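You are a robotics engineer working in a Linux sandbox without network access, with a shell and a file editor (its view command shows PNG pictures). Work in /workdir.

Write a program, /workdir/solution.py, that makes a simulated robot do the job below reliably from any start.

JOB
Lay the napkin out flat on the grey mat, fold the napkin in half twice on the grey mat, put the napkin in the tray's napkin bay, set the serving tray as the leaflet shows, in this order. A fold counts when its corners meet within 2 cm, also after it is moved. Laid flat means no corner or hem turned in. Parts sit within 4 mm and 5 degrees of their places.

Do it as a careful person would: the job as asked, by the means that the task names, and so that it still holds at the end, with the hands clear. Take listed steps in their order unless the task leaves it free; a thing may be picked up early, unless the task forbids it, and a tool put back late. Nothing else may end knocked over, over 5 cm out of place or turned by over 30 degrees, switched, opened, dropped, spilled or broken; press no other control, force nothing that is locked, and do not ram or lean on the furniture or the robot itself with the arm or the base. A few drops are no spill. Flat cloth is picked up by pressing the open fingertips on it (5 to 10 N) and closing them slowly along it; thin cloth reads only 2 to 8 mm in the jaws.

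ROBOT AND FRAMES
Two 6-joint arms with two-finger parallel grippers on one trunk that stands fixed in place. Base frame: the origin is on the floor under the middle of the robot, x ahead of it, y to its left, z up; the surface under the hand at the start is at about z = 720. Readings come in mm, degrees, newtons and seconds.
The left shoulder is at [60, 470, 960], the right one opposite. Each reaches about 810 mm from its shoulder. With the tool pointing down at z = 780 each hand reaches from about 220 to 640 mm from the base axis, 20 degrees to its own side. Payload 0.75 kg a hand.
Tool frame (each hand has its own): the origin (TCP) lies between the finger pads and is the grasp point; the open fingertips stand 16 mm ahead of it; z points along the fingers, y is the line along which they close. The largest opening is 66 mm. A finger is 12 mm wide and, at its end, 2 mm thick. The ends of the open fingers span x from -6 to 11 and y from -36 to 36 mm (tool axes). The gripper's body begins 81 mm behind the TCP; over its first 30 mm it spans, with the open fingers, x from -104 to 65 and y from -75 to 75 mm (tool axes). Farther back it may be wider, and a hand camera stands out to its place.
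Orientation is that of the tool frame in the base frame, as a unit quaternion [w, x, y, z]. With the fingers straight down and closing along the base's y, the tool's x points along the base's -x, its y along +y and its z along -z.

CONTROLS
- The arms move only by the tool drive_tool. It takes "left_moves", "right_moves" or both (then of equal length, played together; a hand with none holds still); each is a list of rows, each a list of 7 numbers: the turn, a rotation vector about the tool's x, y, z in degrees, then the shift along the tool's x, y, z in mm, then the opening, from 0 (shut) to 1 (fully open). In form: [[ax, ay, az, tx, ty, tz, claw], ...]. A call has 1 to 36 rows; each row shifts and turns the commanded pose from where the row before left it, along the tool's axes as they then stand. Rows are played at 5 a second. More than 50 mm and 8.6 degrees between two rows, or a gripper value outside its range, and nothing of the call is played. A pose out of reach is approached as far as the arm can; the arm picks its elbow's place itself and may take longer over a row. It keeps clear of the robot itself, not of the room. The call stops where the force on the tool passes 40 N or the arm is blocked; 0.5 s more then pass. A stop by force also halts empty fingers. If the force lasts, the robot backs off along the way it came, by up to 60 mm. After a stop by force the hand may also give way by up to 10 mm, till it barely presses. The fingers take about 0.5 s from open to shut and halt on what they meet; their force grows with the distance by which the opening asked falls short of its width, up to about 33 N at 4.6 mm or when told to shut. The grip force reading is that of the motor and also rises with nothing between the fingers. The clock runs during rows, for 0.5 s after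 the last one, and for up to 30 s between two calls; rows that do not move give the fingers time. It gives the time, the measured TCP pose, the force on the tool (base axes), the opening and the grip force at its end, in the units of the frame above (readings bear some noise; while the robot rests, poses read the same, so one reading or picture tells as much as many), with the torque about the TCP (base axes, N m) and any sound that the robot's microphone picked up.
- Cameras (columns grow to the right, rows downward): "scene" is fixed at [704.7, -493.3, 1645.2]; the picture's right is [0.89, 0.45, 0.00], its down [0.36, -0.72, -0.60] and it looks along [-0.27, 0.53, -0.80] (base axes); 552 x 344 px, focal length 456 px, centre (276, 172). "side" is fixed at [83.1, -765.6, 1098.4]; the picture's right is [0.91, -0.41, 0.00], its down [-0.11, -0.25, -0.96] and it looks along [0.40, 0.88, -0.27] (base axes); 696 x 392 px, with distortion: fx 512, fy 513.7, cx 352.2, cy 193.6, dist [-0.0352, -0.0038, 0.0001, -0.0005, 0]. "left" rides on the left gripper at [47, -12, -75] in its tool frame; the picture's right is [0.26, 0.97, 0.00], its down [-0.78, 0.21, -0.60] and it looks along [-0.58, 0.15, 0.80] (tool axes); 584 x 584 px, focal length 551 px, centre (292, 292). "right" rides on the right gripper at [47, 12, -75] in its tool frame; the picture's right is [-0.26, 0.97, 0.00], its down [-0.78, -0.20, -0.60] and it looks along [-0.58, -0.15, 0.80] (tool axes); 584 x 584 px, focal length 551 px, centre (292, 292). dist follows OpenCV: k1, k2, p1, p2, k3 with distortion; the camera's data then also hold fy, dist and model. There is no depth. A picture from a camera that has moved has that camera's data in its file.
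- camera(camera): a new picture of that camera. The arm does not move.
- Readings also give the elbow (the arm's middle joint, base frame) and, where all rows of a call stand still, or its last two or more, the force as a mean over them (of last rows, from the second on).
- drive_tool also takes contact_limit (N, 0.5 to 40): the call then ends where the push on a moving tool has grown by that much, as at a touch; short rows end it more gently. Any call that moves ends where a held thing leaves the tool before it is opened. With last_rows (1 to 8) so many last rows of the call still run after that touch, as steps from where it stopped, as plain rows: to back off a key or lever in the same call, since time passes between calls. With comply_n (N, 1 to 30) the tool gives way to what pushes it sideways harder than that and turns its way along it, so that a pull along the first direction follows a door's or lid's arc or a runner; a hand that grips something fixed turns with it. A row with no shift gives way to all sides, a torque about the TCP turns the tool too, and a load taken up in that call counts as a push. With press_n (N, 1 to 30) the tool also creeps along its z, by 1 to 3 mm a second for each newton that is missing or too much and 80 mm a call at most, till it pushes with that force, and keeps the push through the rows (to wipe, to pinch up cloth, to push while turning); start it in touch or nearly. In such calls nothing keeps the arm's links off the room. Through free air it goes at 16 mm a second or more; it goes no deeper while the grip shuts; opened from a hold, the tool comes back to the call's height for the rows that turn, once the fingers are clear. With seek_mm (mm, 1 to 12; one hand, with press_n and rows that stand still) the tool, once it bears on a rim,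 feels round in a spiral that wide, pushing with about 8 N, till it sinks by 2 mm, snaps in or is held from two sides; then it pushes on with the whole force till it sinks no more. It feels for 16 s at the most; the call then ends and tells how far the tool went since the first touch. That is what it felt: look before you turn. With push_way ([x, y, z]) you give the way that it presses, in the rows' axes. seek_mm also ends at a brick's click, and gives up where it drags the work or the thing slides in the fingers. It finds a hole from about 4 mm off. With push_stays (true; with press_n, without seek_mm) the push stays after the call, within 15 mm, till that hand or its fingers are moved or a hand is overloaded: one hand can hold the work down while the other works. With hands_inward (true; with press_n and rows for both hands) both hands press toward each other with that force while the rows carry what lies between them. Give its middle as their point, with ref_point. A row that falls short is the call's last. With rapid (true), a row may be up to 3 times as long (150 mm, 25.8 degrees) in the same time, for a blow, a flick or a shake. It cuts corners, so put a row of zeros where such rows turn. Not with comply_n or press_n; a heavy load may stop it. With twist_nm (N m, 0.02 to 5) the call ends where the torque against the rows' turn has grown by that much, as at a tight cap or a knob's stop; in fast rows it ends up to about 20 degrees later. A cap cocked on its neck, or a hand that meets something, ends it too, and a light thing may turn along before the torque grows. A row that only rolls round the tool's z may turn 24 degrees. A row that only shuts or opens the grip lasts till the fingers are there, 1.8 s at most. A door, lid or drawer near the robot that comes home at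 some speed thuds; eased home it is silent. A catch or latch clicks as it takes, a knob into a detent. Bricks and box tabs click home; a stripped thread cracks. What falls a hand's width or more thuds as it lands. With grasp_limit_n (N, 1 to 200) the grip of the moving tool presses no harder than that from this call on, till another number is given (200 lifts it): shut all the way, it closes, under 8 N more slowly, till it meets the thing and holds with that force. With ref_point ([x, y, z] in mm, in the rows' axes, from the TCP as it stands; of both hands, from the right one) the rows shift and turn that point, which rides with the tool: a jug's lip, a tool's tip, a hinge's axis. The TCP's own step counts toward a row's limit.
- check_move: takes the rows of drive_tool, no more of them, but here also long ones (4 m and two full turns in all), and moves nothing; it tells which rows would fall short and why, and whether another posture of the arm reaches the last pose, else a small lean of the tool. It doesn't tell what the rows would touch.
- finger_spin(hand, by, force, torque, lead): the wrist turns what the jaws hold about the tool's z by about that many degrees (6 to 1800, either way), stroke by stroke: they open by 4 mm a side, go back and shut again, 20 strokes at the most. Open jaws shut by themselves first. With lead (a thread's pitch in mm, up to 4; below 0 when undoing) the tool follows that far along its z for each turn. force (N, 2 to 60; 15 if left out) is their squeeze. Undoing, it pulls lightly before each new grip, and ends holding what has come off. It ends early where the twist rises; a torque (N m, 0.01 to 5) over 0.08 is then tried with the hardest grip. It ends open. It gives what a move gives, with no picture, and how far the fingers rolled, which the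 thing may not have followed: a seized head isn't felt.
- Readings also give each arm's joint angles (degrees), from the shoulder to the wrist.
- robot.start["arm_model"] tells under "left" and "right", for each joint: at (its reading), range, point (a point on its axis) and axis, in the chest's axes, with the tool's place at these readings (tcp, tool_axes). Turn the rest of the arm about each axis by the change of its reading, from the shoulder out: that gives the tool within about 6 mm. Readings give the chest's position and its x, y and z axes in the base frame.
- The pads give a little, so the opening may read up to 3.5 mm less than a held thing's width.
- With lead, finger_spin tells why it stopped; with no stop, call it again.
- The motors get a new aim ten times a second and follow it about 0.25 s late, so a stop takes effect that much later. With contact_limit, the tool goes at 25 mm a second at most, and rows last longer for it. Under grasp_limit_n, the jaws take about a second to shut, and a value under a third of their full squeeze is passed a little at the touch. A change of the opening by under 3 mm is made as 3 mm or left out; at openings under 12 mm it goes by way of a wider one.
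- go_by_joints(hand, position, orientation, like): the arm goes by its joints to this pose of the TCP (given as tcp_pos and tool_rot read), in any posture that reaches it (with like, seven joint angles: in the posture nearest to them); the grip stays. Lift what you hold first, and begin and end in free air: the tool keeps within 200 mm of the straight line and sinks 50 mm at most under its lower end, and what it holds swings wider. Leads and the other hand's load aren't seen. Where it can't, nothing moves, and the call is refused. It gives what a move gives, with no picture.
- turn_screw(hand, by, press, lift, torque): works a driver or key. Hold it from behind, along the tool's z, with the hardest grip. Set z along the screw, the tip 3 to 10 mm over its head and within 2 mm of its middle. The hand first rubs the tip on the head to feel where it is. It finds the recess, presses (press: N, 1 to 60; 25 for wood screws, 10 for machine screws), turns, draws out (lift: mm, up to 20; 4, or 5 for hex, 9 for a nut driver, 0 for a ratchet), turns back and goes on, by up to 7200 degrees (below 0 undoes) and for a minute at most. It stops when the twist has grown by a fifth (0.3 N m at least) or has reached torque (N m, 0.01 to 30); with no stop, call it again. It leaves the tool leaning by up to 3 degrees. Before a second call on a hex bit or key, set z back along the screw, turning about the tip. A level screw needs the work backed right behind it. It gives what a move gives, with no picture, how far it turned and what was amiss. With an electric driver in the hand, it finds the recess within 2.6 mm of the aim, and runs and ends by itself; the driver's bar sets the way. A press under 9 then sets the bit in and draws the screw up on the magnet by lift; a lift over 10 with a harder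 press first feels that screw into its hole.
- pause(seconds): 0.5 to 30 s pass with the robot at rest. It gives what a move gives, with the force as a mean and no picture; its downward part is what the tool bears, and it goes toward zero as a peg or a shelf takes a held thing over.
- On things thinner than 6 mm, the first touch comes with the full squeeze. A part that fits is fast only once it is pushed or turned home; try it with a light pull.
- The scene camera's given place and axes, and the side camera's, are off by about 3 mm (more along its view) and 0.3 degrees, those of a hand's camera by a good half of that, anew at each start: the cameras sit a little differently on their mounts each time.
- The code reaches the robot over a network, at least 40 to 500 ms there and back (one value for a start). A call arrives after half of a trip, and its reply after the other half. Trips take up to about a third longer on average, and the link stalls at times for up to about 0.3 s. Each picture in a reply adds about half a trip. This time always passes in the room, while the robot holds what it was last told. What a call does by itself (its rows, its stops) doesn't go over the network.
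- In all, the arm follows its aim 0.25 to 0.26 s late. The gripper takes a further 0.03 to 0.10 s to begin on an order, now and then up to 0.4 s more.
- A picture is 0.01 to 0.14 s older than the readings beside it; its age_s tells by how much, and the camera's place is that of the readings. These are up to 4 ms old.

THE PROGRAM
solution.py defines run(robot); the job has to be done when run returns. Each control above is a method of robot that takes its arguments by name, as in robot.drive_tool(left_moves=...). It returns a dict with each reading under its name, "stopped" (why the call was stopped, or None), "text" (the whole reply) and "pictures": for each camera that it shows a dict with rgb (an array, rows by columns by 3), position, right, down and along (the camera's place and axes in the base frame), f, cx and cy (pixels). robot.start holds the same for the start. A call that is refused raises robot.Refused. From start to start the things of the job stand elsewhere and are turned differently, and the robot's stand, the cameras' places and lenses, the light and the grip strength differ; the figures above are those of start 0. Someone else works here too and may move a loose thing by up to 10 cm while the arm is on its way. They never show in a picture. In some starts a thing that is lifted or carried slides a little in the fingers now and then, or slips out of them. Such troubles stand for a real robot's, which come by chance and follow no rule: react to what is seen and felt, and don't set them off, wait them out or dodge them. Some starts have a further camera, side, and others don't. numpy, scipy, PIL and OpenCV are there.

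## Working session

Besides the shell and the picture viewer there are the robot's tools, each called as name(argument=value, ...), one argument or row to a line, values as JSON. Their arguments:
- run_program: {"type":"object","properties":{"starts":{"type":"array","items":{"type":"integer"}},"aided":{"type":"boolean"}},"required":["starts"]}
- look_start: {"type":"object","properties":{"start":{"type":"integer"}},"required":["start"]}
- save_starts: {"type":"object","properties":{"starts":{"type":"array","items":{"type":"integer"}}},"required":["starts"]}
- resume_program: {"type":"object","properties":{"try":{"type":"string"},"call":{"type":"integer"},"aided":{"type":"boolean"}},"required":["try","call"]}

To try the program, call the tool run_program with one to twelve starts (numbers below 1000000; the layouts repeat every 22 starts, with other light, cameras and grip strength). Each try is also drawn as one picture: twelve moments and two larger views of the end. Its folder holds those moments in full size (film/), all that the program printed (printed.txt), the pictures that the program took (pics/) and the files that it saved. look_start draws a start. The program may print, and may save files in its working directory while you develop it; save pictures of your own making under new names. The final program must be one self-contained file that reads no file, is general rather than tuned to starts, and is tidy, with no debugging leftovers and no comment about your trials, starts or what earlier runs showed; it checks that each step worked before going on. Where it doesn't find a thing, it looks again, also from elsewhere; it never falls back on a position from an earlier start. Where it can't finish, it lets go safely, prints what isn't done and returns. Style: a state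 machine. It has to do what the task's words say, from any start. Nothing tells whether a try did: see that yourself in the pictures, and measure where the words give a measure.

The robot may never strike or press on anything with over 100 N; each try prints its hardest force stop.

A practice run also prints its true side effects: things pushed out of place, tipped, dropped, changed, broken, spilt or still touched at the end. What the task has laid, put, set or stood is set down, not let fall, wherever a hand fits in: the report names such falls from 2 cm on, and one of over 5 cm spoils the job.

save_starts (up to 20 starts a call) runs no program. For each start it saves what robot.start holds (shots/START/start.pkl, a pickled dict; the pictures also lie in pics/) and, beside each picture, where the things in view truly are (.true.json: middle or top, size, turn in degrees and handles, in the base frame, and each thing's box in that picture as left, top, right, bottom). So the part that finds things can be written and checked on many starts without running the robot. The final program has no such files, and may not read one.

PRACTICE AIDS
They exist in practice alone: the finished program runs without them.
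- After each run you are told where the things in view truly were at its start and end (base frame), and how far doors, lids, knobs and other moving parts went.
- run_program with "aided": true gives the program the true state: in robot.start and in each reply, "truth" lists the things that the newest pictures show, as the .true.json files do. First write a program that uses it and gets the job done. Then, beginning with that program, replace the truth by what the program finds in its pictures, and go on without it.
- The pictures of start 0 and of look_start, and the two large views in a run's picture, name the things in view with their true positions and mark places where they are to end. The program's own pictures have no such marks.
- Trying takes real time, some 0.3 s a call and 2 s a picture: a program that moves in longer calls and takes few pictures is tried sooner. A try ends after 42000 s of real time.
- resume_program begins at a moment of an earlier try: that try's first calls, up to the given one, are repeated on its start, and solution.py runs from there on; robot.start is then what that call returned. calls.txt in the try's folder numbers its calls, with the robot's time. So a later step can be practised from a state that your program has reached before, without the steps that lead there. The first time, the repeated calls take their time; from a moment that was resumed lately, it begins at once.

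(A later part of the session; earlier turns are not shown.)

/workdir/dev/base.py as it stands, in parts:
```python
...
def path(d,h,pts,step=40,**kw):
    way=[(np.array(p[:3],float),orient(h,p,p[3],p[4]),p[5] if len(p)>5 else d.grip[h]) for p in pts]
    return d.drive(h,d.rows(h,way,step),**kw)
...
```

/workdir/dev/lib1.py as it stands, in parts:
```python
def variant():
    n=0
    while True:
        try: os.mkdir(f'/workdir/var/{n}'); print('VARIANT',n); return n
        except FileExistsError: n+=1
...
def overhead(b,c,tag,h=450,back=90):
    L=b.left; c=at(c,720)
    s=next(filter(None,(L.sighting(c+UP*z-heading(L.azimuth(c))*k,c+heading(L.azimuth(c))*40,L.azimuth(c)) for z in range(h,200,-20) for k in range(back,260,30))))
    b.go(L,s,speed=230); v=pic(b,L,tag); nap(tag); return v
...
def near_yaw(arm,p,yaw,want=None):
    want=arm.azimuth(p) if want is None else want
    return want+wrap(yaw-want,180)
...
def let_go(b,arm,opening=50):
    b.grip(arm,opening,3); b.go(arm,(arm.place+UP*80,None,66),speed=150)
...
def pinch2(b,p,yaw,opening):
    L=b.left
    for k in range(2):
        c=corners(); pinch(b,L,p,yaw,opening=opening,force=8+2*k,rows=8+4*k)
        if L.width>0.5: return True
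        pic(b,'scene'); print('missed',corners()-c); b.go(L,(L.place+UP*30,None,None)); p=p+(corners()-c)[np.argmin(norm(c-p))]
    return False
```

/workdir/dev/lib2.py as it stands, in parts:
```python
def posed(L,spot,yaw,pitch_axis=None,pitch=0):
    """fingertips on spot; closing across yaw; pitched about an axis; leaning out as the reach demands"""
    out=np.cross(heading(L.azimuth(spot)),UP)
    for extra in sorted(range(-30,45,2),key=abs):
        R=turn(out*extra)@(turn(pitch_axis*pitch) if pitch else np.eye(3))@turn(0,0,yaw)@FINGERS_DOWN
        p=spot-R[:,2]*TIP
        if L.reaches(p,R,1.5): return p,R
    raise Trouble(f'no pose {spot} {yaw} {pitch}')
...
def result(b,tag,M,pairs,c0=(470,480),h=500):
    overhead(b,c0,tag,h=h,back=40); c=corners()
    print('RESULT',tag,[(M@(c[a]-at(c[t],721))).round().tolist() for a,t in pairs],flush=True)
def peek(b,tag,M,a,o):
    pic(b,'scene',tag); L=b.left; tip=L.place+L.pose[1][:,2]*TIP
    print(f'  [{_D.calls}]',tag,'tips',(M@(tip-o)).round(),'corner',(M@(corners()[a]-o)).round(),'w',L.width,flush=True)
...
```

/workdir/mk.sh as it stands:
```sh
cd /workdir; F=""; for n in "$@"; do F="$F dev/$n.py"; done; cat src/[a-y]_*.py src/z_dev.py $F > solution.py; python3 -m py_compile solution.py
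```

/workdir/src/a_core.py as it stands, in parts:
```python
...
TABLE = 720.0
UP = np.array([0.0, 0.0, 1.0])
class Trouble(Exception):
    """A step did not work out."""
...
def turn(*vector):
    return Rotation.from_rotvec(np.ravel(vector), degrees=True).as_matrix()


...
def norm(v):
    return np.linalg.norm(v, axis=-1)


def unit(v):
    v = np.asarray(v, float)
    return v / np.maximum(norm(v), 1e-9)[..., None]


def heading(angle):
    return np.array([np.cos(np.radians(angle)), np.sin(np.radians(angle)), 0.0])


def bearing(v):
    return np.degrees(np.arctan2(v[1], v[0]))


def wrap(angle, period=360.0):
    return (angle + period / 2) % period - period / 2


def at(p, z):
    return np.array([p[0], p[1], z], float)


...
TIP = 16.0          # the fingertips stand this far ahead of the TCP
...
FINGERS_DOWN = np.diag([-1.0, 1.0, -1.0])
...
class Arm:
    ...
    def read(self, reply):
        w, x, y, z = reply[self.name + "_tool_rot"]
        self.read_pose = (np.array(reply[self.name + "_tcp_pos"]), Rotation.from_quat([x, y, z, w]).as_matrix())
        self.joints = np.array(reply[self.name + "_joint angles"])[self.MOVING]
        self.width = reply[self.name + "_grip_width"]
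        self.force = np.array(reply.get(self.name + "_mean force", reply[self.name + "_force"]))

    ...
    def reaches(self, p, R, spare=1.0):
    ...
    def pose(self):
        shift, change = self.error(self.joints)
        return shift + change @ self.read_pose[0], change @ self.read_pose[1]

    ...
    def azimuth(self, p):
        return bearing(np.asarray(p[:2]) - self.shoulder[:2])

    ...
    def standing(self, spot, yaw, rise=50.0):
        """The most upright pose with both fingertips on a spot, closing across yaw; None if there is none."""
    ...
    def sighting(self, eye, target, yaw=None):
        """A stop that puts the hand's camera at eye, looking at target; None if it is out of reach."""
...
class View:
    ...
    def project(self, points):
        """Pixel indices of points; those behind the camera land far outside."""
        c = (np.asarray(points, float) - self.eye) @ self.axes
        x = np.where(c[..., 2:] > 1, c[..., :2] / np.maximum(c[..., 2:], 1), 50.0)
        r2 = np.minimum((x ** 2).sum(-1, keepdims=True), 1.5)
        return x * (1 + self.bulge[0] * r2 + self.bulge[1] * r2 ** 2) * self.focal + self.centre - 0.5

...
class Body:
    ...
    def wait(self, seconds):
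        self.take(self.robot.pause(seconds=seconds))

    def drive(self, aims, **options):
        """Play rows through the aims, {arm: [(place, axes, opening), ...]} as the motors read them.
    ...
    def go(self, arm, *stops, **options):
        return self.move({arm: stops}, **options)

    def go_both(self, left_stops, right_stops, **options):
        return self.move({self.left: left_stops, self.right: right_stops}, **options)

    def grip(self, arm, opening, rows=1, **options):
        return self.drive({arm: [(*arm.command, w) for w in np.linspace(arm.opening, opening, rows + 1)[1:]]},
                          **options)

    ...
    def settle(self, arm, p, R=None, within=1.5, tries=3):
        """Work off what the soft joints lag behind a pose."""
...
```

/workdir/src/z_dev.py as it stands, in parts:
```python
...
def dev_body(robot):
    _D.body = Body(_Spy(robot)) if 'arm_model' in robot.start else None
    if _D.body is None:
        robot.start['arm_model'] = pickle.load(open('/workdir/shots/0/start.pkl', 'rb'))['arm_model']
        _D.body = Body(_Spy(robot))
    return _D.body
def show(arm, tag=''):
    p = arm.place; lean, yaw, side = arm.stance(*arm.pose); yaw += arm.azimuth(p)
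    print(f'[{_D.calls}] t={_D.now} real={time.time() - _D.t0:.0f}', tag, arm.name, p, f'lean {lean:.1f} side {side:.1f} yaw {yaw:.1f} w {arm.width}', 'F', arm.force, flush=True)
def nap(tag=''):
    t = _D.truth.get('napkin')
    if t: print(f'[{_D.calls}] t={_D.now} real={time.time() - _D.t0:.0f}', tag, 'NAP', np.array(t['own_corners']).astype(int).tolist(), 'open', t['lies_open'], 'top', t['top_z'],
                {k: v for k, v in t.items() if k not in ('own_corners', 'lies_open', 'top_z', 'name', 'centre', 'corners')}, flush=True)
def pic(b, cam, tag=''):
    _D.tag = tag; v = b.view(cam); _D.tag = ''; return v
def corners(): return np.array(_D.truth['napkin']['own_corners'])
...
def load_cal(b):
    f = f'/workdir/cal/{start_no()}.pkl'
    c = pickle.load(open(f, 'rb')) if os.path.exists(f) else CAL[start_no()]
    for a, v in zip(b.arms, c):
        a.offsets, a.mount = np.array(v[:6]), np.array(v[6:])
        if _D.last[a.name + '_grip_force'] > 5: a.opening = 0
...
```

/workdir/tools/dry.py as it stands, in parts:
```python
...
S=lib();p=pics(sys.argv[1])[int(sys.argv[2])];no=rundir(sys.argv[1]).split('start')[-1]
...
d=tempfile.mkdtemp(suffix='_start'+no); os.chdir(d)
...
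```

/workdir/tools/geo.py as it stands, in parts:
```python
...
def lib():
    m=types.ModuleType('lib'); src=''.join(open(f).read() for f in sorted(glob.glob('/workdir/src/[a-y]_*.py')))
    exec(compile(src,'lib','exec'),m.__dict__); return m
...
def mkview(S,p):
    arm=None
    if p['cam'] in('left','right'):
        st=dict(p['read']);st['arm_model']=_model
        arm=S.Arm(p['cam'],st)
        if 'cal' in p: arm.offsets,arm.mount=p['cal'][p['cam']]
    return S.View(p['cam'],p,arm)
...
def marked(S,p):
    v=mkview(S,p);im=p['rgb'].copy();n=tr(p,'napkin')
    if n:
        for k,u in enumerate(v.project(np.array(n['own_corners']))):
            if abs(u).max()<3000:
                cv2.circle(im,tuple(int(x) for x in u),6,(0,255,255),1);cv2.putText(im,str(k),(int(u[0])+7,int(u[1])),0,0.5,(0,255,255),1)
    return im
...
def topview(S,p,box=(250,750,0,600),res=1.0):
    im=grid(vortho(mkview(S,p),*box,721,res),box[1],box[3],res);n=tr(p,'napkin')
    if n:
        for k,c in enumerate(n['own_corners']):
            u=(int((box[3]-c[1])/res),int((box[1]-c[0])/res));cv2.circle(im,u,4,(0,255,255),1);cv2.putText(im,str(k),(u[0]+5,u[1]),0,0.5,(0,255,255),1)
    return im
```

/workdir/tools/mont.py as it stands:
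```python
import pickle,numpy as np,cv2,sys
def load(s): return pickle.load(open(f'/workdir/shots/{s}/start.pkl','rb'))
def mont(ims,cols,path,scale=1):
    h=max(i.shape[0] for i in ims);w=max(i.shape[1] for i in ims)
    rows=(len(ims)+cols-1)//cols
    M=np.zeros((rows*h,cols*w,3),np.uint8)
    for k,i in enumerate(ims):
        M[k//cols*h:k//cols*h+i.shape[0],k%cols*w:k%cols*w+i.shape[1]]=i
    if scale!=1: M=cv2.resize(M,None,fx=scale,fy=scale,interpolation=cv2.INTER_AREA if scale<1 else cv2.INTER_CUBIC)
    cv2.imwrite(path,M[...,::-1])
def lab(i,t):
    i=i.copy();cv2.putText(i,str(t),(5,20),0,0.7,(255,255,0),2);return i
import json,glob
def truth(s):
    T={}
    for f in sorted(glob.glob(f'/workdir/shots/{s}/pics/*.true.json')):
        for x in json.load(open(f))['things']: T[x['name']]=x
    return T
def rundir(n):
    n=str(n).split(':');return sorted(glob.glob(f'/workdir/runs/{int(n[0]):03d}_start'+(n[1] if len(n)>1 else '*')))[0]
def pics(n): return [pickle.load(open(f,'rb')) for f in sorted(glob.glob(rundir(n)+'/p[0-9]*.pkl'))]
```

View /workdir/view/m.png

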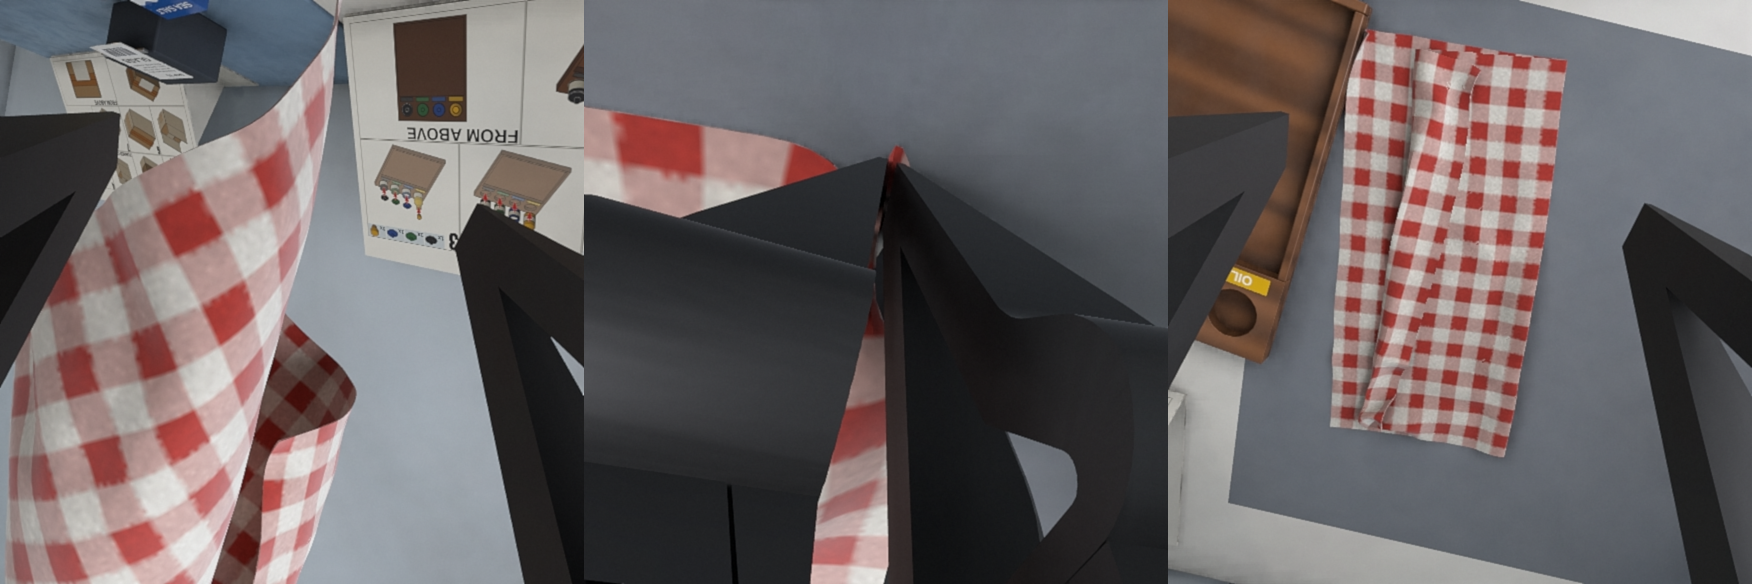

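```bash
cd /workdir && cat >> dev/lib2.py <<'E'
def pinch(b,arm,p,yaw,opening=50,force=8,lean=0,rows=8,level=TABLE,tag='',R=None):
    if R is None: tip,R=arm.standing(at(p,level),yaw)
    else: tip=at(p,level)-R[:,2]*TIP
    b.go(arm,(tip+UP*50,R,opening)); b.go(arm,(tip+UP*10,R,opening),speed=100); b.settle(arm,tip+UP*8,R,tries=1)
    way=[float(v) for v in R.T@-UP]; P=dict(press_n=force,push_way=way)
    b.grip(arm,opening,4,**P); T=[]
    for k in range(3):
        y=arm.pose[1][:,1]; tilt=np.degrees(np.arcsin(y[2])); T.append(round(tilt,2))
        if abs(tilt)<0.25: break
        fix=turn(unit(np.cross(UP,y))*tilt*1.5)
        b.drive({arm:[(arm.command[0],fix@arm.command[1],opening)]*3},**P)
    y=arm.pose[1][:,1]; T.append(round(np.degrees(np.arcsin(y[2])),2)); c=corners()
    b.grip(arm,0,rows,**P); y=arm.pose[1][:,1]; print('tilts',[float(t) for t in T],round(np.degrees(np.arcsin(y[2])),2),'w',arm.width,'off',(arm.place+arm.pose[1][:,2]*TIP-at(p,level)).round())
def watcher(b,target=(450,520,740)):
    R=b.right; s=next(filter(None,(R.sighting(np.array([x,y,z]),np.array(target,float)) for x,y,z in ((400,150,1000),(380,100,1000),(350,60,1020)))))
    b.go(R,s)
def corner_over(b,a,t,o,ot,h,qe=18,qf=18,pitch=35,slack=None,watch=False,depth=26,opening=36):
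    L=b.left; c=corners(); e=unit(at(c[o]-c[a],0)); f=np.cross(UP,e); f*=np.sign(f@(c[t]-c[a]))
    E=unit(at(c[ot]-c[t],0)); F=np.cross(UP,E); F*=-np.sign(F@(c[t]-c[a]))
    p=c[a]+unit(e+f)*depth; rot=wrap(bearing(E-F)-bearing(e-f),180) if slack is None else wrap(bearing(E+F)-bearing(-e-f)); yaw=near_yaw(L,p,bearing(e+f),L.azimuth(p)-rot/2)
    if slack is None: rot=wrap(bearing(E+F)-bearing(-e-f))
    if not pinch2(b,p,yaw,opening): raise Trouble('missed')
    p=at(L.place+L.pose[1][:,2]*TIP,TABLE); q=at(c[t]+E*qe+F*qf,TABLE); S=[]; axis=np.cross(-UP,F if slack is None else unit(E+F))
    for s,z in ((0.06,0.4*h),(0.2,0.8*h),(0.4,h),(0.6,h),(0.8,0.8*h),(0.95,0.35*h+8),(1,14)):
        x=p+(q-p)*s+UP*z
        if slack is not None:
            k=at(c[o],TABLE); r=norm(p-k)+(norm(q-k)-norm(p-k))*s-slack*np.sin(np.pi*s)**0.5; w=bearing(p-k)+wrap(bearing(q-k)-bearing(p-k))*s
            x=k+heading(w)*np.sqrt(r*r-z*z)+UP*z
        S.append((*posed(L,x,yaw+rot*min(1,s*1.2),axis,pitch*min(1,s*1.2)),None))
    if watch:
        for part in (S[:2],S[2:3],S[3:4],S[4:5],S[5:]): b.go(L,*part,speed=110); pic(b,b.right,'w!')
    else: b.go(L,*S,speed=110)
    M=np.array([E,F,UP]); peek(b,'held',M,a,at(c[t],721)); return M
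E
cat > dev/e26.py <<'E'
def run(robot):
    b=dev_body(robot); L,R=b.arms; load_cal(b); v=variant(); pic(b,'scene'); watcher(b)
    M=corner_over(b,2,1,3,0,60,qe=22,qf=28,watch=v==0); let_go(b,L,30); result(b,'first',M,[(2,1)],(470,540))
    M=corner_over(b,3,0,2,1,(170,70)[v],slack=(5,30)[v],watch=True,qe=20,qf=22); let_go(b,L,30); result(b,'second',M,[(2,1),(3,0)])
E
sh mk.sh lib1 lib2 e26; rm -rf var; mkdir var; for i in 0 1; do python3 tools/dry.py 42 0 2>&1 | grep -v NAP | cut -c1-150 | tail -3; done; rm -rf var; mkdir var
```

```text
    R=b.right; s=next(filter(None,(R.sighting(np.array([x,y,z]),np.array(target,float)) for x,y,z in ((400,150,1000),(380,100,1000),(350,60,1020)))))
                 ~~~~^^^^^^^^^^^^^^^^^^^^^^^^^^^^^^^^^^^^^^^^^^^^^^^^^^^^^^^^^^^^^^^^^^^^^^^^^^^^^^^^^^^^^^^^^^^^^^^^^^^^^^^^^^^^^^^^^^^^^^^^^^^^^^^^
StopIteration
    R=b.right; s=next(filter(None,(R.sighting(np.array([x,y,z]),np.array(target,float)) for x,y,z in ((400,150,1000),(380,100,1000),(350,60,1020)))))
                 ~~~~^^^^^^^^^^^^^^^^^^^^^^^^^^^^^^^^^^^^^^^^^^^^^^^^^^^^^^^^^^^^^^^^^^^^^^^^^^^^^^^^^^^^^^^^^^^^^^^^^^^^^^^^^^^^^^^^^^^^^^^^^^^^^^^^
StopIteration
```

resume_program(
  try="036_start10",
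  call=71,
  aided=true,
)

```text
start 10: the program crashed; ended at 132 s after 1 calls; force stops 0; side effects: none; picture: runs/054_start10/film.png
truly, at the start (base frame, mm): napkin middle [393.0, 200.0, 747.0], its own corners [[318.0, 310.0, 727.0], [327.0, 138.0, 727.0], [386.0, 191.0, 797.0], [496.0, 282.0, 727.0]], 21% lying open; grey mat top [518.0, 570.0, 720.0], turned -90.0 degrees; tray's napkin bay top [384.0, 209.0, 726.0], turned -98.0 degrees; serving tray middle [423.0, 203.0, 730.0], turned -98.0 degrees; oil cruet middle [350.0, -143.0, 767.0], turned 151.0 degrees; yellow stopper middle [411.0, -47.0, 733.0], turned -2.0 degrees; salt pot middle [269.0, -73.0, 743.0], turned 100.0 degrees; blue lid middle [573.0, -166.0, 732.0], turned -26.0 degrees; oregano pot middle [427.0, -177.0, 743.0], turned 14.0 degrees; green lid middle [478.0, -9.0, 732.0], turned 55.0 degrees; pepper pot middle [255.0, -151.0, 743.0], turned -120.0 degrees; black lid middle [566.0, -64.0, 732.0], turned -8.0 degrees; brown carton back wall middle [368.0, -665.0, 731.0], turned to 178.0 degrees (shut 90.0, open 0.0); brown carton back top flap middle [454.0, -665.0, 731.0], turned to 0.0 degrees (shut 90.0, open 0.0); brown carton right wall middle [368.0, -700.0, 724.0], turned to 2.0 degrees (shut 90.0, open 0.0); brown carton back bottom flap middle [281.0, -665.0, 731.0], turned to 0.0 degrees (shut 90.0, open 0.0)
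truly, at the end (base frame, mm): napkin middle [462.0, 574.0, 721.0], its own corners [[656.0, 397.0, 721.0], [292.0, 388.0, 739.0], [265.0, 745.0, 721.0], [637.0, 771.0, 721.0]], 98% lying open; grey mat top [518.0, 570.0, 720.0], turned -90.0 degrees; tray's napkin bay top [384.0, 209.0, 726.0], turned -98.0 degrees; serving tray middle [423.0, 203.0, 730.0], turned -98.0 degrees; oil cruet middle [350.0, -143.0, 767.0], turned 151.0 degrees; yellow stopper middle [411.0, -47.0, 733.0], turned -2.0 degrees; salt pot middle [269.0, -73.0, 743.0], turned 100.0 degrees; blue lid middle [573.0, -166.0, 732.0], turned -26.0 degrees; oregano pot middle [427.0, -177.0, 743.0], turned 14.0 degrees; green lid middle [478.0, -9.0, 732.0], turned 55.0 degrees; pepper pot middle [255.0, -151.0, 743.0], turned -120.0 degrees; black lid middle [566.0, -64.0, 732.0], turned -8.0 degrees; olive oil tin middle [312.0, -325.0, 740.0], turned 0.0 degrees; caper jar middle [443.0, -325.0, 753.0], turned -90.0 degrees; brown carton left bottom flap middle [285.0, -490.0, 728.0], turned to 0.0 degrees (shut 90.0, open 0.0); brown carton left wall middle [368.0, -490.0, 728.0], turned to 2.0 degrees (shut 90.0, open 0.0)
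truly, parts that move: brown carton back wall turns from 90 (shut) to 0 (open) degrees: 178 at the start, 178 to 178 on the way, 178 at the end; brown carton back top flap turns from 90 (shut) to 0 (open) degrees: 0 at the start, 0 to 0 on the way, 0 at the end; brown carton right wall turns from 90 (shut) to 0 (open) degrees: 2 at the start, 2 to 2 on the way, 2 at the end; brown carton back bottom flap turns from 90 (shut) to 0 (open) degrees: 0 at the start, 0 to 0 on the way, 0 at the end; brown carton left bottom flap turns from 90 (shut) to 0 (open) degrees: 0 at the start, 0 to 0 on the way, 0 at the end; brown carton left wall turns from 90 (shut) to 0 (open) degrees: 2 at the start, 2 to 2 on the way, 2 at the end
VARIANT 0
Traceback (most recent call last):
  File "solution.py", line 818, in run
    b=dev_body(robot); L,R=b.arms; load_cal(b); v=variant(); pic(b,'scene'); watcher(b)
                                                                             ~~~~~~~^^^
  File "solution.py", line 798, in watcher
    R=b.right; s=next(filter(None,(R.sighting(np.array([x,y,z]),np.array(target,float)) for x,y,z in ((400,150,1000),(380,100,1000),(350,60,1020)))))
                 ~~~~^^^^^^^^^^^^^^^^^^^^^^^^^^^^^^^^^^^^^^^^^^^^^^^^^^^^^^^^^^^^^^^^^^^^^^^^^^^^^^^^^^^^^^^^^^^^^^^^^^^^^^^^^^^^^^^^^^^^^^^^^^^^^^^^
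StopIteration
```

resume_program(
  try="036_start10",
  call=71,
  aided=true,
)

```text
start 10: the program crashed; ended at 132 s after 1 calls; force stops 0; side effects: none; picture: runs/055_start10/film.png
truly, at the start (base frame, mm): napkin middle [393.0, 200.0, 747.0], its own corners [[318.0, 310.0, 727.0], [327.0, 138.0, 727.0], [386.0, 191.0, 797.0], [496.0, 282.0, 727.0]], 21% lying open; grey mat top [518.0, 570.0, 720.0], turned -90.0 degrees; tray's napkin bay top [384.0, 209.0, 726.0], turned -98.0 degrees; serving tray middle [423.0, 203.0, 730.0], turned -98.0 degrees; oil cruet middle [350.0, -143.0, 767.0], turned 151.0 degrees; yellow stopper middle [411.0, -47.0, 733.0], turned -2.0 degrees; salt pot middle [269.0, -73.0, 743.0], turned 100.0 degrees; blue lid middle [573.0, -166.0, 732.0], turned -26.0 degrees; oregano pot middle [427.0, -177.0, 743.0], turned 14.0 degrees; green lid middle [478.0, -9.0, 732.0], turned 55.0 degrees; pepper pot middle [255.0, -151.0, 743.0], turned -120.0 degrees; black lid middle [566.0, -64.0, 732.0], turned -8.0 degrees; brown carton back wall middle [368.0, -665.0, 731.0], turned to 178.0 degrees (shut 90.0, open 0.0); brown carton back top flap middle [454.0, -665.0, 731.0], turned to 0.0 degrees (shut 90.0, open 0.0); brown carton right wall middle [368.0, -700.0, 724.0], turned to 2.0 degrees (shut 90.0, open 0.0); brown carton back bottom flap middle [281.0, -665.0, 731.0], turned to 0.0 degrees (shut 90.0, open 0.0)
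truly, at the end (base frame, mm): napkin middle [462.0, 574.0, 721.0], its own corners [[656.0, 397.0, 721.0], [292.0, 388.0, 739.0], [265.0, 745.0, 721.0], [637.0, 771.0, 721.0]], 98% lying open; grey mat top [518.0, 570.0, 720.0], turned -90.0 degrees; tray's napkin bay top [384.0, 209.0, 726.0], turned -98.0 degrees; serving tray middle [423.0, 203.0, 730.0], turned -98.0 degrees; oil cruet middle [350.0, -143.0, 767.0], turned 151.0 degrees; yellow stopper middle [411.0, -47.0, 733.0], turned -2.0 degrees; salt pot middle [269.0, -73.0, 743.0], turned 100.0 degrees; blue lid middle [573.0, -166.0, 732.0], turned -26.0 degrees; oregano pot middle [427.0, -177.0, 743.0], turned 14.0 degrees; green lid middle [478.0, -9.0, 732.0], turned 55.0 degrees; pepper pot middle [255.0, -151.0, 743.0], turned -120.0 degrees; black lid middle [566.0, -64.0, 732.0], turned -8.0 degrees; olive oil tin middle [312.0, -325.0, 740.0], turned 0.0 degrees; caper jar middle [443.0, -325.0, 753.0], turned -90.0 degrees; brown carton left bottom flap middle [285.0, -490.0, 728.0], turned to 0.0 degrees (shut 90.0, open 0.0); brown carton left wall middle [368.0, -490.0, 728.0], turned to 2.0 degrees (shut 90.0, open 0.0)
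truly, parts that move: brown carton back wall turns from 90 (shut) to 0 (open) degrees: 178 at the start, 178 to 178 on the way, 178 at the end; brown carton back top flap turns from 90 (shut) to 0 (open) degrees: 0 at the start, 0 to 0 on the way, 0 at the end; brown carton right wall turns from 90 (shut) to 0 (open) degrees: 2 at the start, 2 to 2 on the way, 2 at the end; brown carton back bottom flap turns from 90 (shut) to 0 (open) degrees: 0 at the start, 0 to 0 on the way, 0 at the end; brown carton left bottom flap turns from 90 (shut) to 0 (open) degrees: 0 at the start, 0 to 0 on the way, 0 at the end; brown carton left wall turns from 90 (shut) to 0 (open) degrees: 2 at the start, 2 to 2 on the way, 2 at the end
VARIANT 1
Traceback (most recent call last):
  File "solution.py", line 818, in run
    b=dev_body(robot); L,R=b.arms; load_cal(b); v=variant(); pic(b,'scene'); watcher(b)
                                                                             ~~~~~~~^^^
  File "solution.py", line 798, in watcher
    R=b.right; s=next(filter(None,(R.sighting(np.array([x,y,z]),np.array(target,float)) for x,y,z in ((400,150,1000),(380,100,1000),(350,60,1020)))))
                 ~~~~^^^^^^^^^^^^^^^^^^^^^^^^^^^^^^^^^^^^^^^^^^^^^^^^^^^^^^^^^^^^^^^^^^^^^^^^^^^^^^^^^^^^^^^^^^^^^^^^^^^^^^^^^^^^^^^^^^^^^^^^^^^^^^^^
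StopIteration
```

```bash
cd /workdir && python3 - <<'E'
s=open('dev/lib2.py').read()
s=s.replace("for x,y,z in ((400,150,1000),(380,100,1000),(350,60,1020)))))","for y in range(160,-100,-20) for x,z in ((380,1040),(300,1040)))))")
open('dev/lib2.py','w').write(s)
E
sh mk.sh lib1 lib2 e26; rm -rf var; mkdir var; for i in 0 1; do python3 tools/dry.py 42 0 2>&1 | grep -v NAP | cut -c1-150 | tail -3; done; rm -rf var; mkdir var
```

```text
tilts [0.0, 0.0] 0.0 w 1.2 off [-0.  0.  8.]
  [38] held tips [20. 22. 13.] corner [ 10. 374.   0.] w 1.2
RESULT second [[18.0, 358.0, 0.0], [10.0, 374.0, 0.0]]
tilts [0.0, 0.0] 0.0 w 1.2 off [-0.  0.  8.]
  [29] held tips [20. 22. 13.] corner [ 10. 374.   0.] w 1.2
RESULT second [[18.0, 358.0, 0.0], [10.0, 374.0, 0.0]]
```

resume_program(
  try="036_start10",
  call=71,
  aided=true,
)

```text
start 10: the program ran to its end; ended at 206 s after 51 calls; force stops 0; side effects: none; picture: runs/056_start10/film.png
truly, at the start (base frame, mm): napkin middle [393.0, 200.0, 747.0], its own corners [[318.0, 310.0, 727.0], [327.0, 138.0, 727.0], [386.0, 191.0, 797.0], [496.0, 282.0, 727.0]], 21% lying open; grey mat top [518.0, 570.0, 720.0], turned -90.0 degrees; tray's napkin bay top [384.0, 209.0, 726.0], turned -98.0 degrees; serving tray middle [423.0, 203.0, 730.0], turned -98.0 degrees; oil cruet middle [350.0, -143.0, 767.0], turned 151.0 degrees; yellow stopper middle [411.0, -47.0, 733.0], turned -2.0 degrees; salt pot middle [269.0, -73.0, 743.0], turned 100.0 degrees; blue lid middle [573.0, -166.0, 732.0], turned -26.0 degrees; oregano pot middle [427.0, -177.0, 743.0], turned 14.0 degrees; green lid middle [478.0, -9.0, 732.0], turned 55.0 degrees; pepper pot middle [255.0, -151.0, 743.0], turned -120.0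 degrees; black lid middle [566.0, -64.0, 732.0], turned -8.0 degrees; brown carton back wall middle [368.0, -665.0, 731.0], turned to 178.0 degrees (shut 90.0, open 0.0); brown carton back top flap middle [454.0, -665.0, 731.0], turned to 0.0 degrees (shut 90.0, open 0.0); brown carton right wall middle [368.0, -700.0, 724.0], turned to 2.0 degrees (shut 90.0, open 0.0); brown carton back bottom flap middle [281.0, -665.0, 731.0], turned to 0.0 degrees (shut 90.0, open 0.0)
truly, at the end (base frame, mm): napkin middle [477.0, 467.0, 724.0], its own corners [[659.0, 382.0, 721.0], [301.0, 374.0, 739.0], [312.0, 516.0, 725.0], [601.0, 427.0, 743.0]], 46% lying open; grey mat top [518.0, 570.0, 720.0], turned -90.0 degrees; tray's napkin bay top [384.0, 209.0, 726.0], turned -98.0 degrees; serving tray middle [423.0, 203.0, 730.0], turned -98.0 degrees; oil cruet middle [350.0, -143.0, 767.0], turned 151.0 degrees; yellow stopper middle [411.0, -47.0, 733.0], turned -2.0 degrees; salt pot middle [269.0, -73.0, 743.0], turned 100.0 degrees; blue lid middle [573.0, -166.0, 732.0], turned -26.0 degrees; oregano pot middle [427.0, -177.0, 743.0], turned 14.0 degrees; green lid middle [478.0, -9.0, 732.0], turned 55.0 degrees; pepper pot middle [255.0, -151.0, 743.0], turned -120.0 degrees; black lid middle [566.0, -64.0, 732.0], turned -8.0 degrees
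truly, parts that move: brown carton back wall turns from 90 (shut) to 0 (open) degrees: 178 at the start, 178 to 178 on the way, 178 at the end; brown carton back top flap turns from 90 (shut) to 0 (open) degrees: 0 at the start, 0 to 0 on the way, 0 at the end; brown carton right wall turns from 90 (shut) to 0 (open) degrees: 2 at the start, 2 to 2 on the way, 2 at the end; brown carton back bottom flap turns from 90 (shut) to 0 (open) degrees: 0 at the start, 0 to 0 on the way, 0 at the end; brown carton left bottom flap turns from 90 (shut) to 0 (open) degrees: 0 at the start, 0 to 0 on the way, 0 at the end; brown carton left wall turns from 90 (shut) to 0 (open) degrees: 2 at the start, 2 to 2 on the way, 2 at the end
VARIANT 0
tilts [0.26, -0.24, -0.24] 0.16 w 2.2 off [3. 3. 1.]
  [19] held tips [21. 34. 11.] corner [36. 47. 33.] w 2.2
[23] t=168.1 real=93 first NAP [[656, 410, 721], [292, 372, 739], [293, 389, 757], [446, 699, 721]] open 0.6 top 757.0 {}
RESULT first [[1.0, 17.0, 36.0]]
tilts [0.32, -0.12, -0.12] 0.5 w 0.0 off [5. 3. 1.]
missed [[  1.   4.   0.]
 [  0.   0.   0.]
 [-34.  17. -34.]
 [ 14.   6.   0.]]
tilts [0.13, 0.13] 0.68 w 1.7 off [4. 3. 1.]
  [47] held tips [25. 23.  5.] corner [37. 39.  1.] w 1.4
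[51] t=205.9 real=228 second NAP [[659, 382, 721], [301, 374, 739], [312, 516, 725], [601, 427, 743]] open 0.46 top 750.0 {}
RESULT second [[-26.0, 140.0, 4.0], [53.0, 51.0, 22.0]]
```

resume_program(
  try="036_start10",
  call=71,
  aided=true,
)

```text
start 10: the program ran to its end; ended at 195 s after 35 calls; force stops 0; side effects: none; picture: runs/057_start10/film.png
truly, at the start (base frame, mm): napkin middle [393.0, 200.0, 747.0], its own corners [[318.0, 310.0, 727.0], [327.0, 138.0, 727.0], [386.0, 191.0, 797.0], [496.0, 282.0, 727.0]], 21% lying open; grey mat top [518.0, 570.0, 720.0], turned -90.0 degrees; tray's napkin bay top [384.0, 209.0, 726.0], turned -98.0 degrees; serving tray middle [423.0, 203.0, 730.0], turned -98.0 degrees; oil cruet middle [350.0, -143.0, 767.0], turned 151.0 degrees; yellow stopper middle [411.0, -47.0, 733.0], turned -2.0 degrees; salt pot middle [269.0, -73.0, 743.0], turned 100.0 degrees; blue lid middle [573.0, -166.0, 732.0], turned -26.0 degrees; oregano pot middle [427.0, -177.0, 743.0], turned 14.0 degrees; green lid middle [478.0, -9.0, 732.0], turned 55.0 degrees; pepper pot middle [255.0, -151.0, 743.0], turned -120.0 degrees; black lid middle [566.0, -64.0, 732.0], turned -8.0 degrees; brown carton back wall middle [368.0, -665.0, 731.0], turned to 178.0 degrees (shut 90.0, open 0.0); brown carton back top flap middle [454.0, -665.0, 731.0], turned to 0.0 degrees (shut 90.0, open 0.0); brown carton right wall middle [368.0, -700.0, 724.0], turned to 2.0 degrees (shut 90.0, open 0.0); brown carton back bottom flap middle [281.0, -665.0, 731.0], turned to 0.0 degrees (shut 90.0, open 0.0)
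truly, at the end (base frame, mm): napkin middle [425.0, 512.0, 725.0], its own corners [[656.0, 420.0, 721.0], [289.0, 362.0, 739.0], [276.0, 415.0, 752.0], [453.0, 723.0, 721.0]], 63% lying open; grey mat top [518.0, 570.0, 720.0], turned -90.0 degrees; tray's napkin bay top [384.0, 209.0, 726.0], turned -98.0 degrees; serving tray middle [423.0, 203.0, 730.0], turned -98.0 degrees; oil cruet middle [350.0, -143.0, 767.0], turned 151.0 degrees; yellow stopper middle [411.0, -47.0, 733.0], turned -2.0 degrees; salt pot middle [269.0, -73.0, 743.0], turned 100.0 degrees; blue lid middle [573.0, -166.0, 732.0], turned -26.0 degrees; oregano pot middle [427.0, -177.0, 743.0], turned 14.0 degrees; green lid middle [478.0, -9.0, 732.0], turned 55.0 degrees; pepper pot middle [255.0, -151.0, 743.0], turned -120.0 degrees; black lid middle [566.0, -64.0, 732.0], turned -8.0 degrees
truly, parts that move: brown carton back wall turns from 90 (shut) to 0 (open) degrees: 178 at the start, 178 to 178 on the way, 178 at the end; brown carton back top flap turns from 90 (shut) to 0 (open) degrees: 0 at the start, 0 to 0 on the way, 0 at the end; brown carton right wall turns from 90 (shut) to 0 (open) degrees: 2 at the start, 2 to 2 on the way, 2 at the end; brown carton back bottom flap turns from 90 (shut) to 0 (open) degrees: 0 at the start, 0 to 0 on the way, 0 at the end; brown carton left bottom flap turns from 90 (shut) to 0 (open) degrees: 0 at the start, 0 to 0 on the way, 0 at the end; brown carton left wall turns from 90 (shut) to 0 (open) degrees: 2 at the start, 2 to 2 on the way, 2 at the end
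VARIANT 1
tilts [0.37, 0.01, 0.01] 0.15 w 2.2 off [3. 2. 1.]
  [10] held tips [21. 33. 11.] corner [37. 45. 33.] w 2.2
[14] t=167.7 real=113 first NAP [[657, 415, 721], [289, 362, 739], [282, 410, 761], [445, 714, 721]] open 0.63 top 761.0 {}
RESULT first [[-6.0, 48.0, 40.0]]
   STOP drive_tool stopped in row 7 (left hand): the held thing left the tool; the commanded pose is now the measured one
tilts [0.67, -0.23, -0.23] 0.12 w 4.8 off [5. 3. 1.]
  [31] held tips [17. 25. 17.] corner [158. 334.   0.] w 0.0
[35] t=194.7 real=163 second NAP [[656, 420, 721], [289, 362, 739], [276, 415, 752], [453, 723, 721]] open 0.63 top 754.0 {}
RESULT second [[5.0, 54.0, 31.0], [158.0, 329.0, 0.0]]
```

```bash
cd /workdir && python3 - <<'E'
import sys;sys.path.insert(0,'tools')
from geo import *
S=lib();ims=[]
for r in ('56','57'):
    for p in pics(r):
        if p['tag']=='w!':
            v=mkview(S,p);c=v.project(np.array([450,540,770.]));k=1.0
            ims.append(cv2.warpAffine(marked(S,p),np.array([[-k,0,170+k*c[0]],[0,-k,130+k*c[1]]]),(340,280)))
        if p['tag'] in('first','second'): ims.append(cv2.resize(topview(S,p,(250,700,280,826),1.6),(340,280)))
mont(ims,6,'view/m.png')
E
```

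```text
(no output)
```

View /workdir/view/m.png

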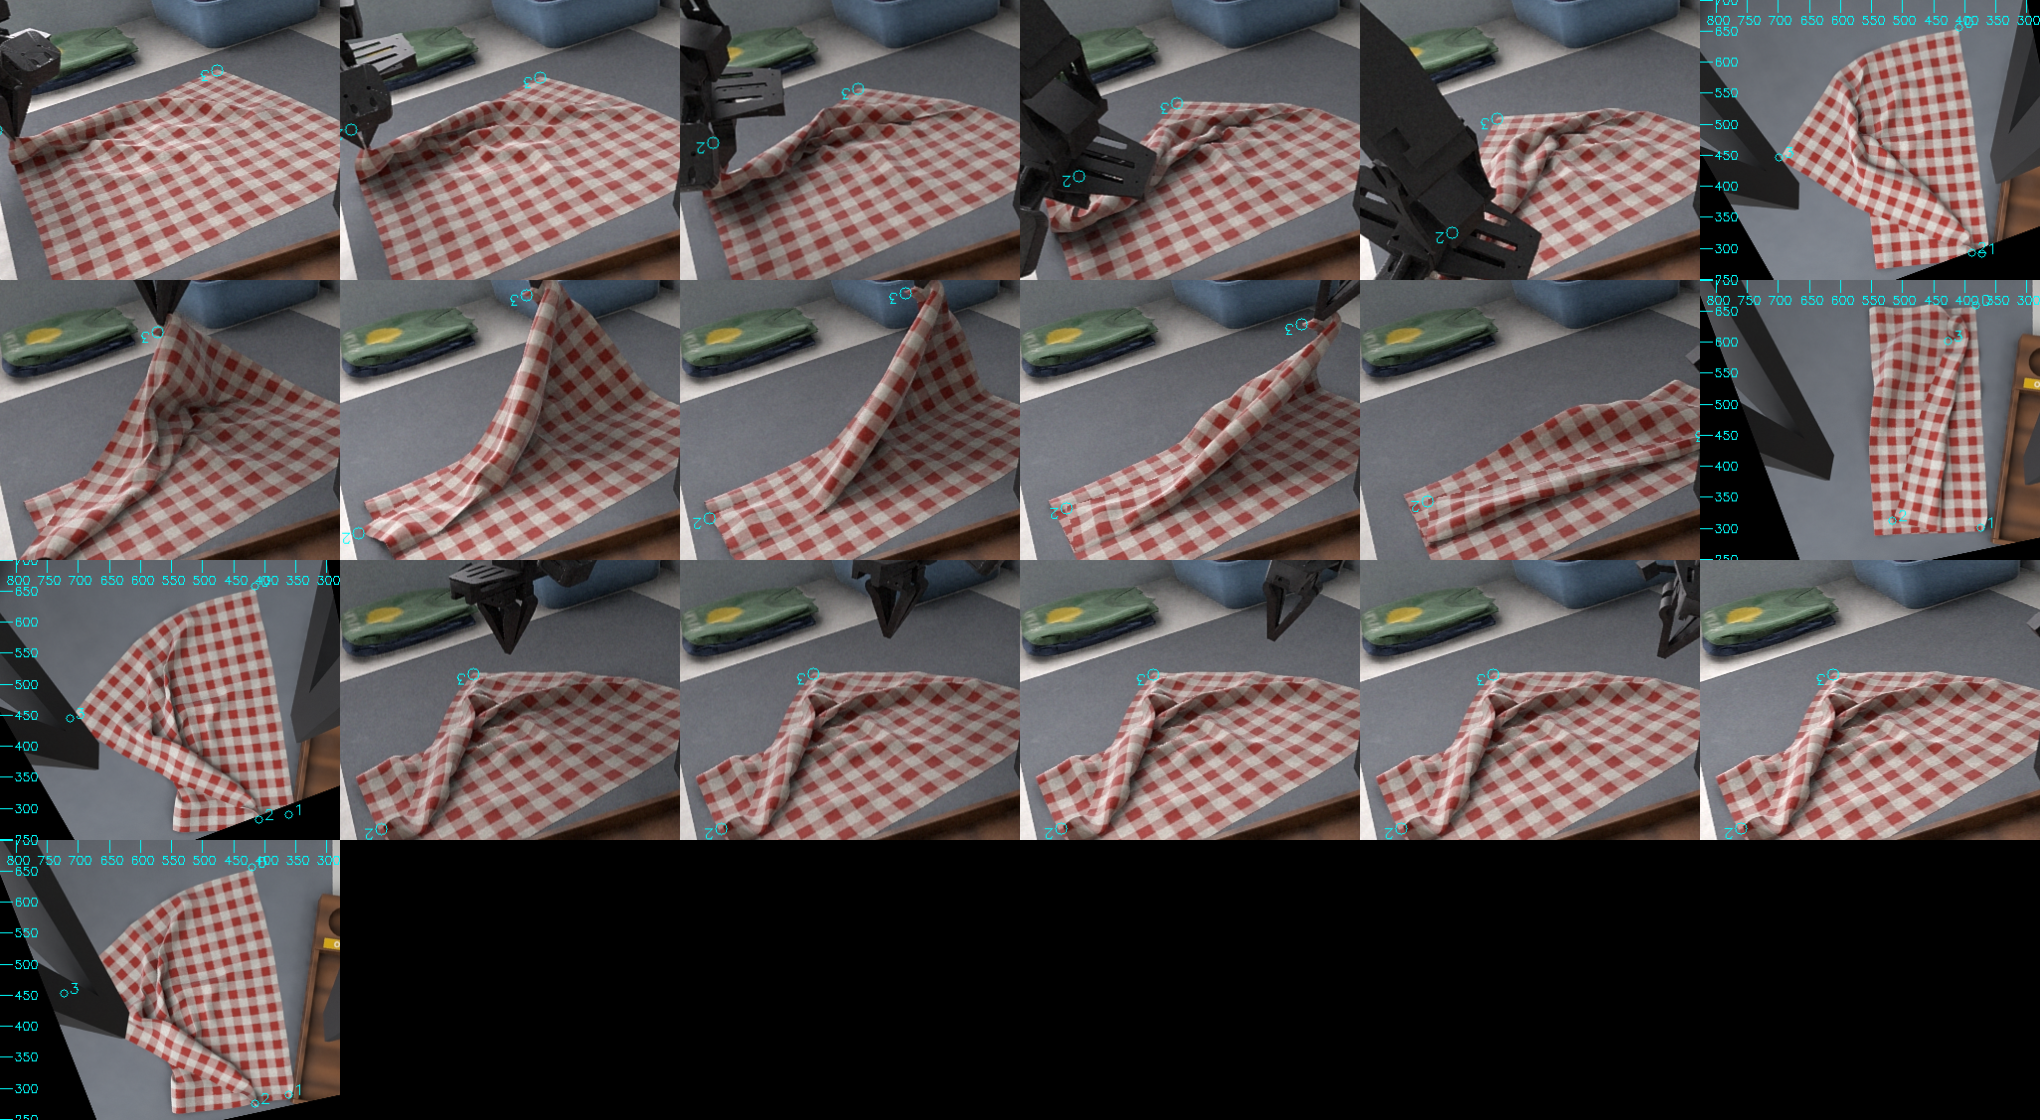

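```bash
cd /workdir && cat >> dev/lib2.py <<'E'
def tool(z,y):
    z=unit(z); y=unit(y-z*(y@z)); return np.array([np.cross(y,z),y,z]).T
def right_at(b,p,d,roll=0,lean=75):
    """R pointing along d as far as reach allows; roll 0: closing level, camera below"""
    R=b.right; az=R.azimuth(p); best=None
    for dl in sorted(range(-30,21,3),key=abs):
        for share in (1,0.8,0.6,0.4,0.2,0):
            w=az+wrap(d-az)*share; A=turn(0,0,w)@turn(0,-(lean+dl),0)@FINGERS_DOWN@turn(0,0,roll)
            cost=abs(dl)+abs(wrap(d-w))
            if R.reaches(p,A) and (best is None or cost<best[0]): best=(cost,A)
    if best is None: raise Trouble(f'R cannot reach {p}')
    return np.array(p,float),best[1]
def r_edge(b,x,radius): return np.array([x,b.right.shoulder[1]+np.sqrt(radius**2-(x-b.right.shoulder[0])**2),0])
E
cat > dev/e27.py <<'E'
def run(robot):
    b=dev_body(robot); L,R=b.arms; load_cal(b); pic(b,'scene'); c=corners()
    m=(c[0]+c[1])/2; d=unit(at((c[2]+c[3])/2-m,0)); yaw=bearing(-d)
    A=turn(0,0,yaw)@turn(0,-20,0)@FINGERS_DOWN
    pinch(b,L,m+d*14,yaw,opening=44,R=A)
    H=at(r_edge(b,420,765),905); A=turn(0,0,-90)@turn(0,-20,0)@FINGERS_DOWN
    g=H-UP*24; gp,gR=right_at(b,g,90,lean=85); z=gR[:,2]
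    b.go_both([(L.place+UP*70-d*30,L.pose[1],None),(H-A[:,2]*TIP,A,None)],[(g-z*130,gR,66),(g-z*90,gR,66)],speed=130)
    b.settle(L,H-A[:,2]*TIP,tries=1); tip=L.place+L.pose[1][:,2]*TIP; print('L tips',tip); g=tip-UP*22
    pic(b,R,'near!'); pic(b,'scene','lifted'); nap('lifted')
    b.go(R,(g-z*8,gR,66),speed=100); b.settle(R,g-z*3,tries=1); pic(b,R,'at!'); b.grip(R,0,2); show(R,'taken')
    b.grip(L,40,2); b.go(L,(L.place+UP*60+[0,40,0],None,66)); overhead(b,(430,520),'tent',h=480); c=corners()
    m=(c[2]+c[3])/2; e=unit(at(c[3]-c[2],0)); d=np.cross(UP,e); d*=np.sign(d[1]); print('hem',norm(c[3]-c[2]),m)
    pinch(b,L,m-d*14,bearing(-d),opening=44)
    span=372-14-14-6
    def both(x,rad,zr,zl,roll,pitch):
        pr=at(r_edge(b,x,rad),zr); dz=zr+30-zl; pl=at(pr+[0,np.sqrt(span**2-dz**2),0],zl)
        return (*posed(L,pl,-90,np.array([0,-1.,0]),pitch),None),(*right_at(b,pr,90,roll,75),None)
    S=[both(520,765,930,945,0,0)]; b.go_both([s[0] for s in S],[s[1] for s in S],speed=130); b.wait(1); pic(b,'scene','hang'); nap('hang')
    S=[both(490,765,890,905,-10,5),both(410,755,850,815,-45,25),both(320,745,815,738,-80,35)]
    b.go_both([s[0] for s in S],[s[1] for s in S],speed=130); pic(b,'scene','laid'); nap('laid'); show(L); show(R); print(R.pose[1].round(2))
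    b.grip(R,30,2); b.go(R,(R.place-R.pose[1][:,2]*70+UP*20,None,None),speed=120); pic(b,'scene','dropped'); nap('dropped')
    b.go(L,(L.place+[0,150,3],L.pose[1],None),speed=100); b.grip(L,24,2); b.go(L,(L.place+[-25,0,20],None,None),(L.place+[-25,0,90],None,66),speed=120)
    overhead(b,(420,560),'strip',h=520,back=30)
E
sh mk.sh lib1 lib2 e27; python3 tools/dry.py 42 0 2>&1 | grep -v NAP | cut -c1-150 | tail -20
```

```text
tilts [0.0, 0.0] 0.0 w 1.2 off [0. 0. 8.]
L tips [420.  205.1 905. ]
[13] t=149.79999999999998 real=0 taken right [419.3 202.2 883.4] lean 78.4 side 23.9 yaw 78.8 w 1.2 F [ 1.1  1.6 -0.4]
hem 372.90749523172633 [451. 758. 721.]
tilts [-0.0, -0.0] -0.0 w 1.2 off [-0.  0.  8.]
[27] t=171.6 real=0  left [314.6 550.  753. ] lean 17.6 side -9.9 yaw -88.6 w 1.2 F [-0.6 -0.7 -4.3]
[27] t=171.6 real=0  right [320.  228.2 815. ] lean 69.1 side 20.2 yaw 165.9 w 1.2 F [ 1.1  1.6 -0.4]
[[ 1.  -0.2  0.1]
 [-0.1 -0.3  0.9]
 [-0.2 -0.9 -0.3]]
  dry: unreachable left [312.3 698.1 755.3] [-52.2  22.9 130.7  45.9  24.4 176.1]
  dry: unreachable left [313.5 698.9 755.9] [-52.3  23.  130.6  46.8  24.6 177.7]
  dry: unreachable left [313.5 698.9 755.9] [-52.3  23.  130.6  46.8  24.6 177.7]
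  dry: unreachable left [313.5 698.9 755.9] [-52.3  23.  130.6  46.8  24.6 177.7]
```

```bash
cd /workdir && sed -i 's/pinch(b,L,m-d\*14,bearing(-d)/pinch(b,L,m-d*14,bearing(d)/; s/posed(L,pl,-90/posed(L,pl,90/; s/both(320,745,815,738,-80,35)/both(330,745,815,738,-80,35)/' dev/e27.py && sh mk.sh lib1 lib2 e27; python3 tools/dry.py 42 0 2>&1 | grep -v NAP | cut -c1-150 | tail -8
```

```text
[13] t=149.79999999999998 real=0 taken right [419.3 202.2 883.4] lean 78.4 side 23.9 yaw 78.8 w 1.2 F [ 1.1  1.6 -0.4]
hem 372.90749523172633 [451. 758. 721.]
tilts [0.0, 0.0] 0.0 w 1.2 off [-0.  0.  8.]
[27] t=171.6 real=0  left [323.6 545.8 752.7] lean 21.7 side -9.2 yaw 91.0 w 1.2 F [-0.6 -0.7 -4.3]
[27] t=171.6 real=0  right [330.  224.4 815. ] lean 68.9 side 21.0 yaw 165.8 w 1.2 F [ 1.1  1.6 -0.4]
[[ 1.  -0.2  0.1]
 [-0.1 -0.3  0.9]
 [-0.2 -0.9 -0.3]]
```

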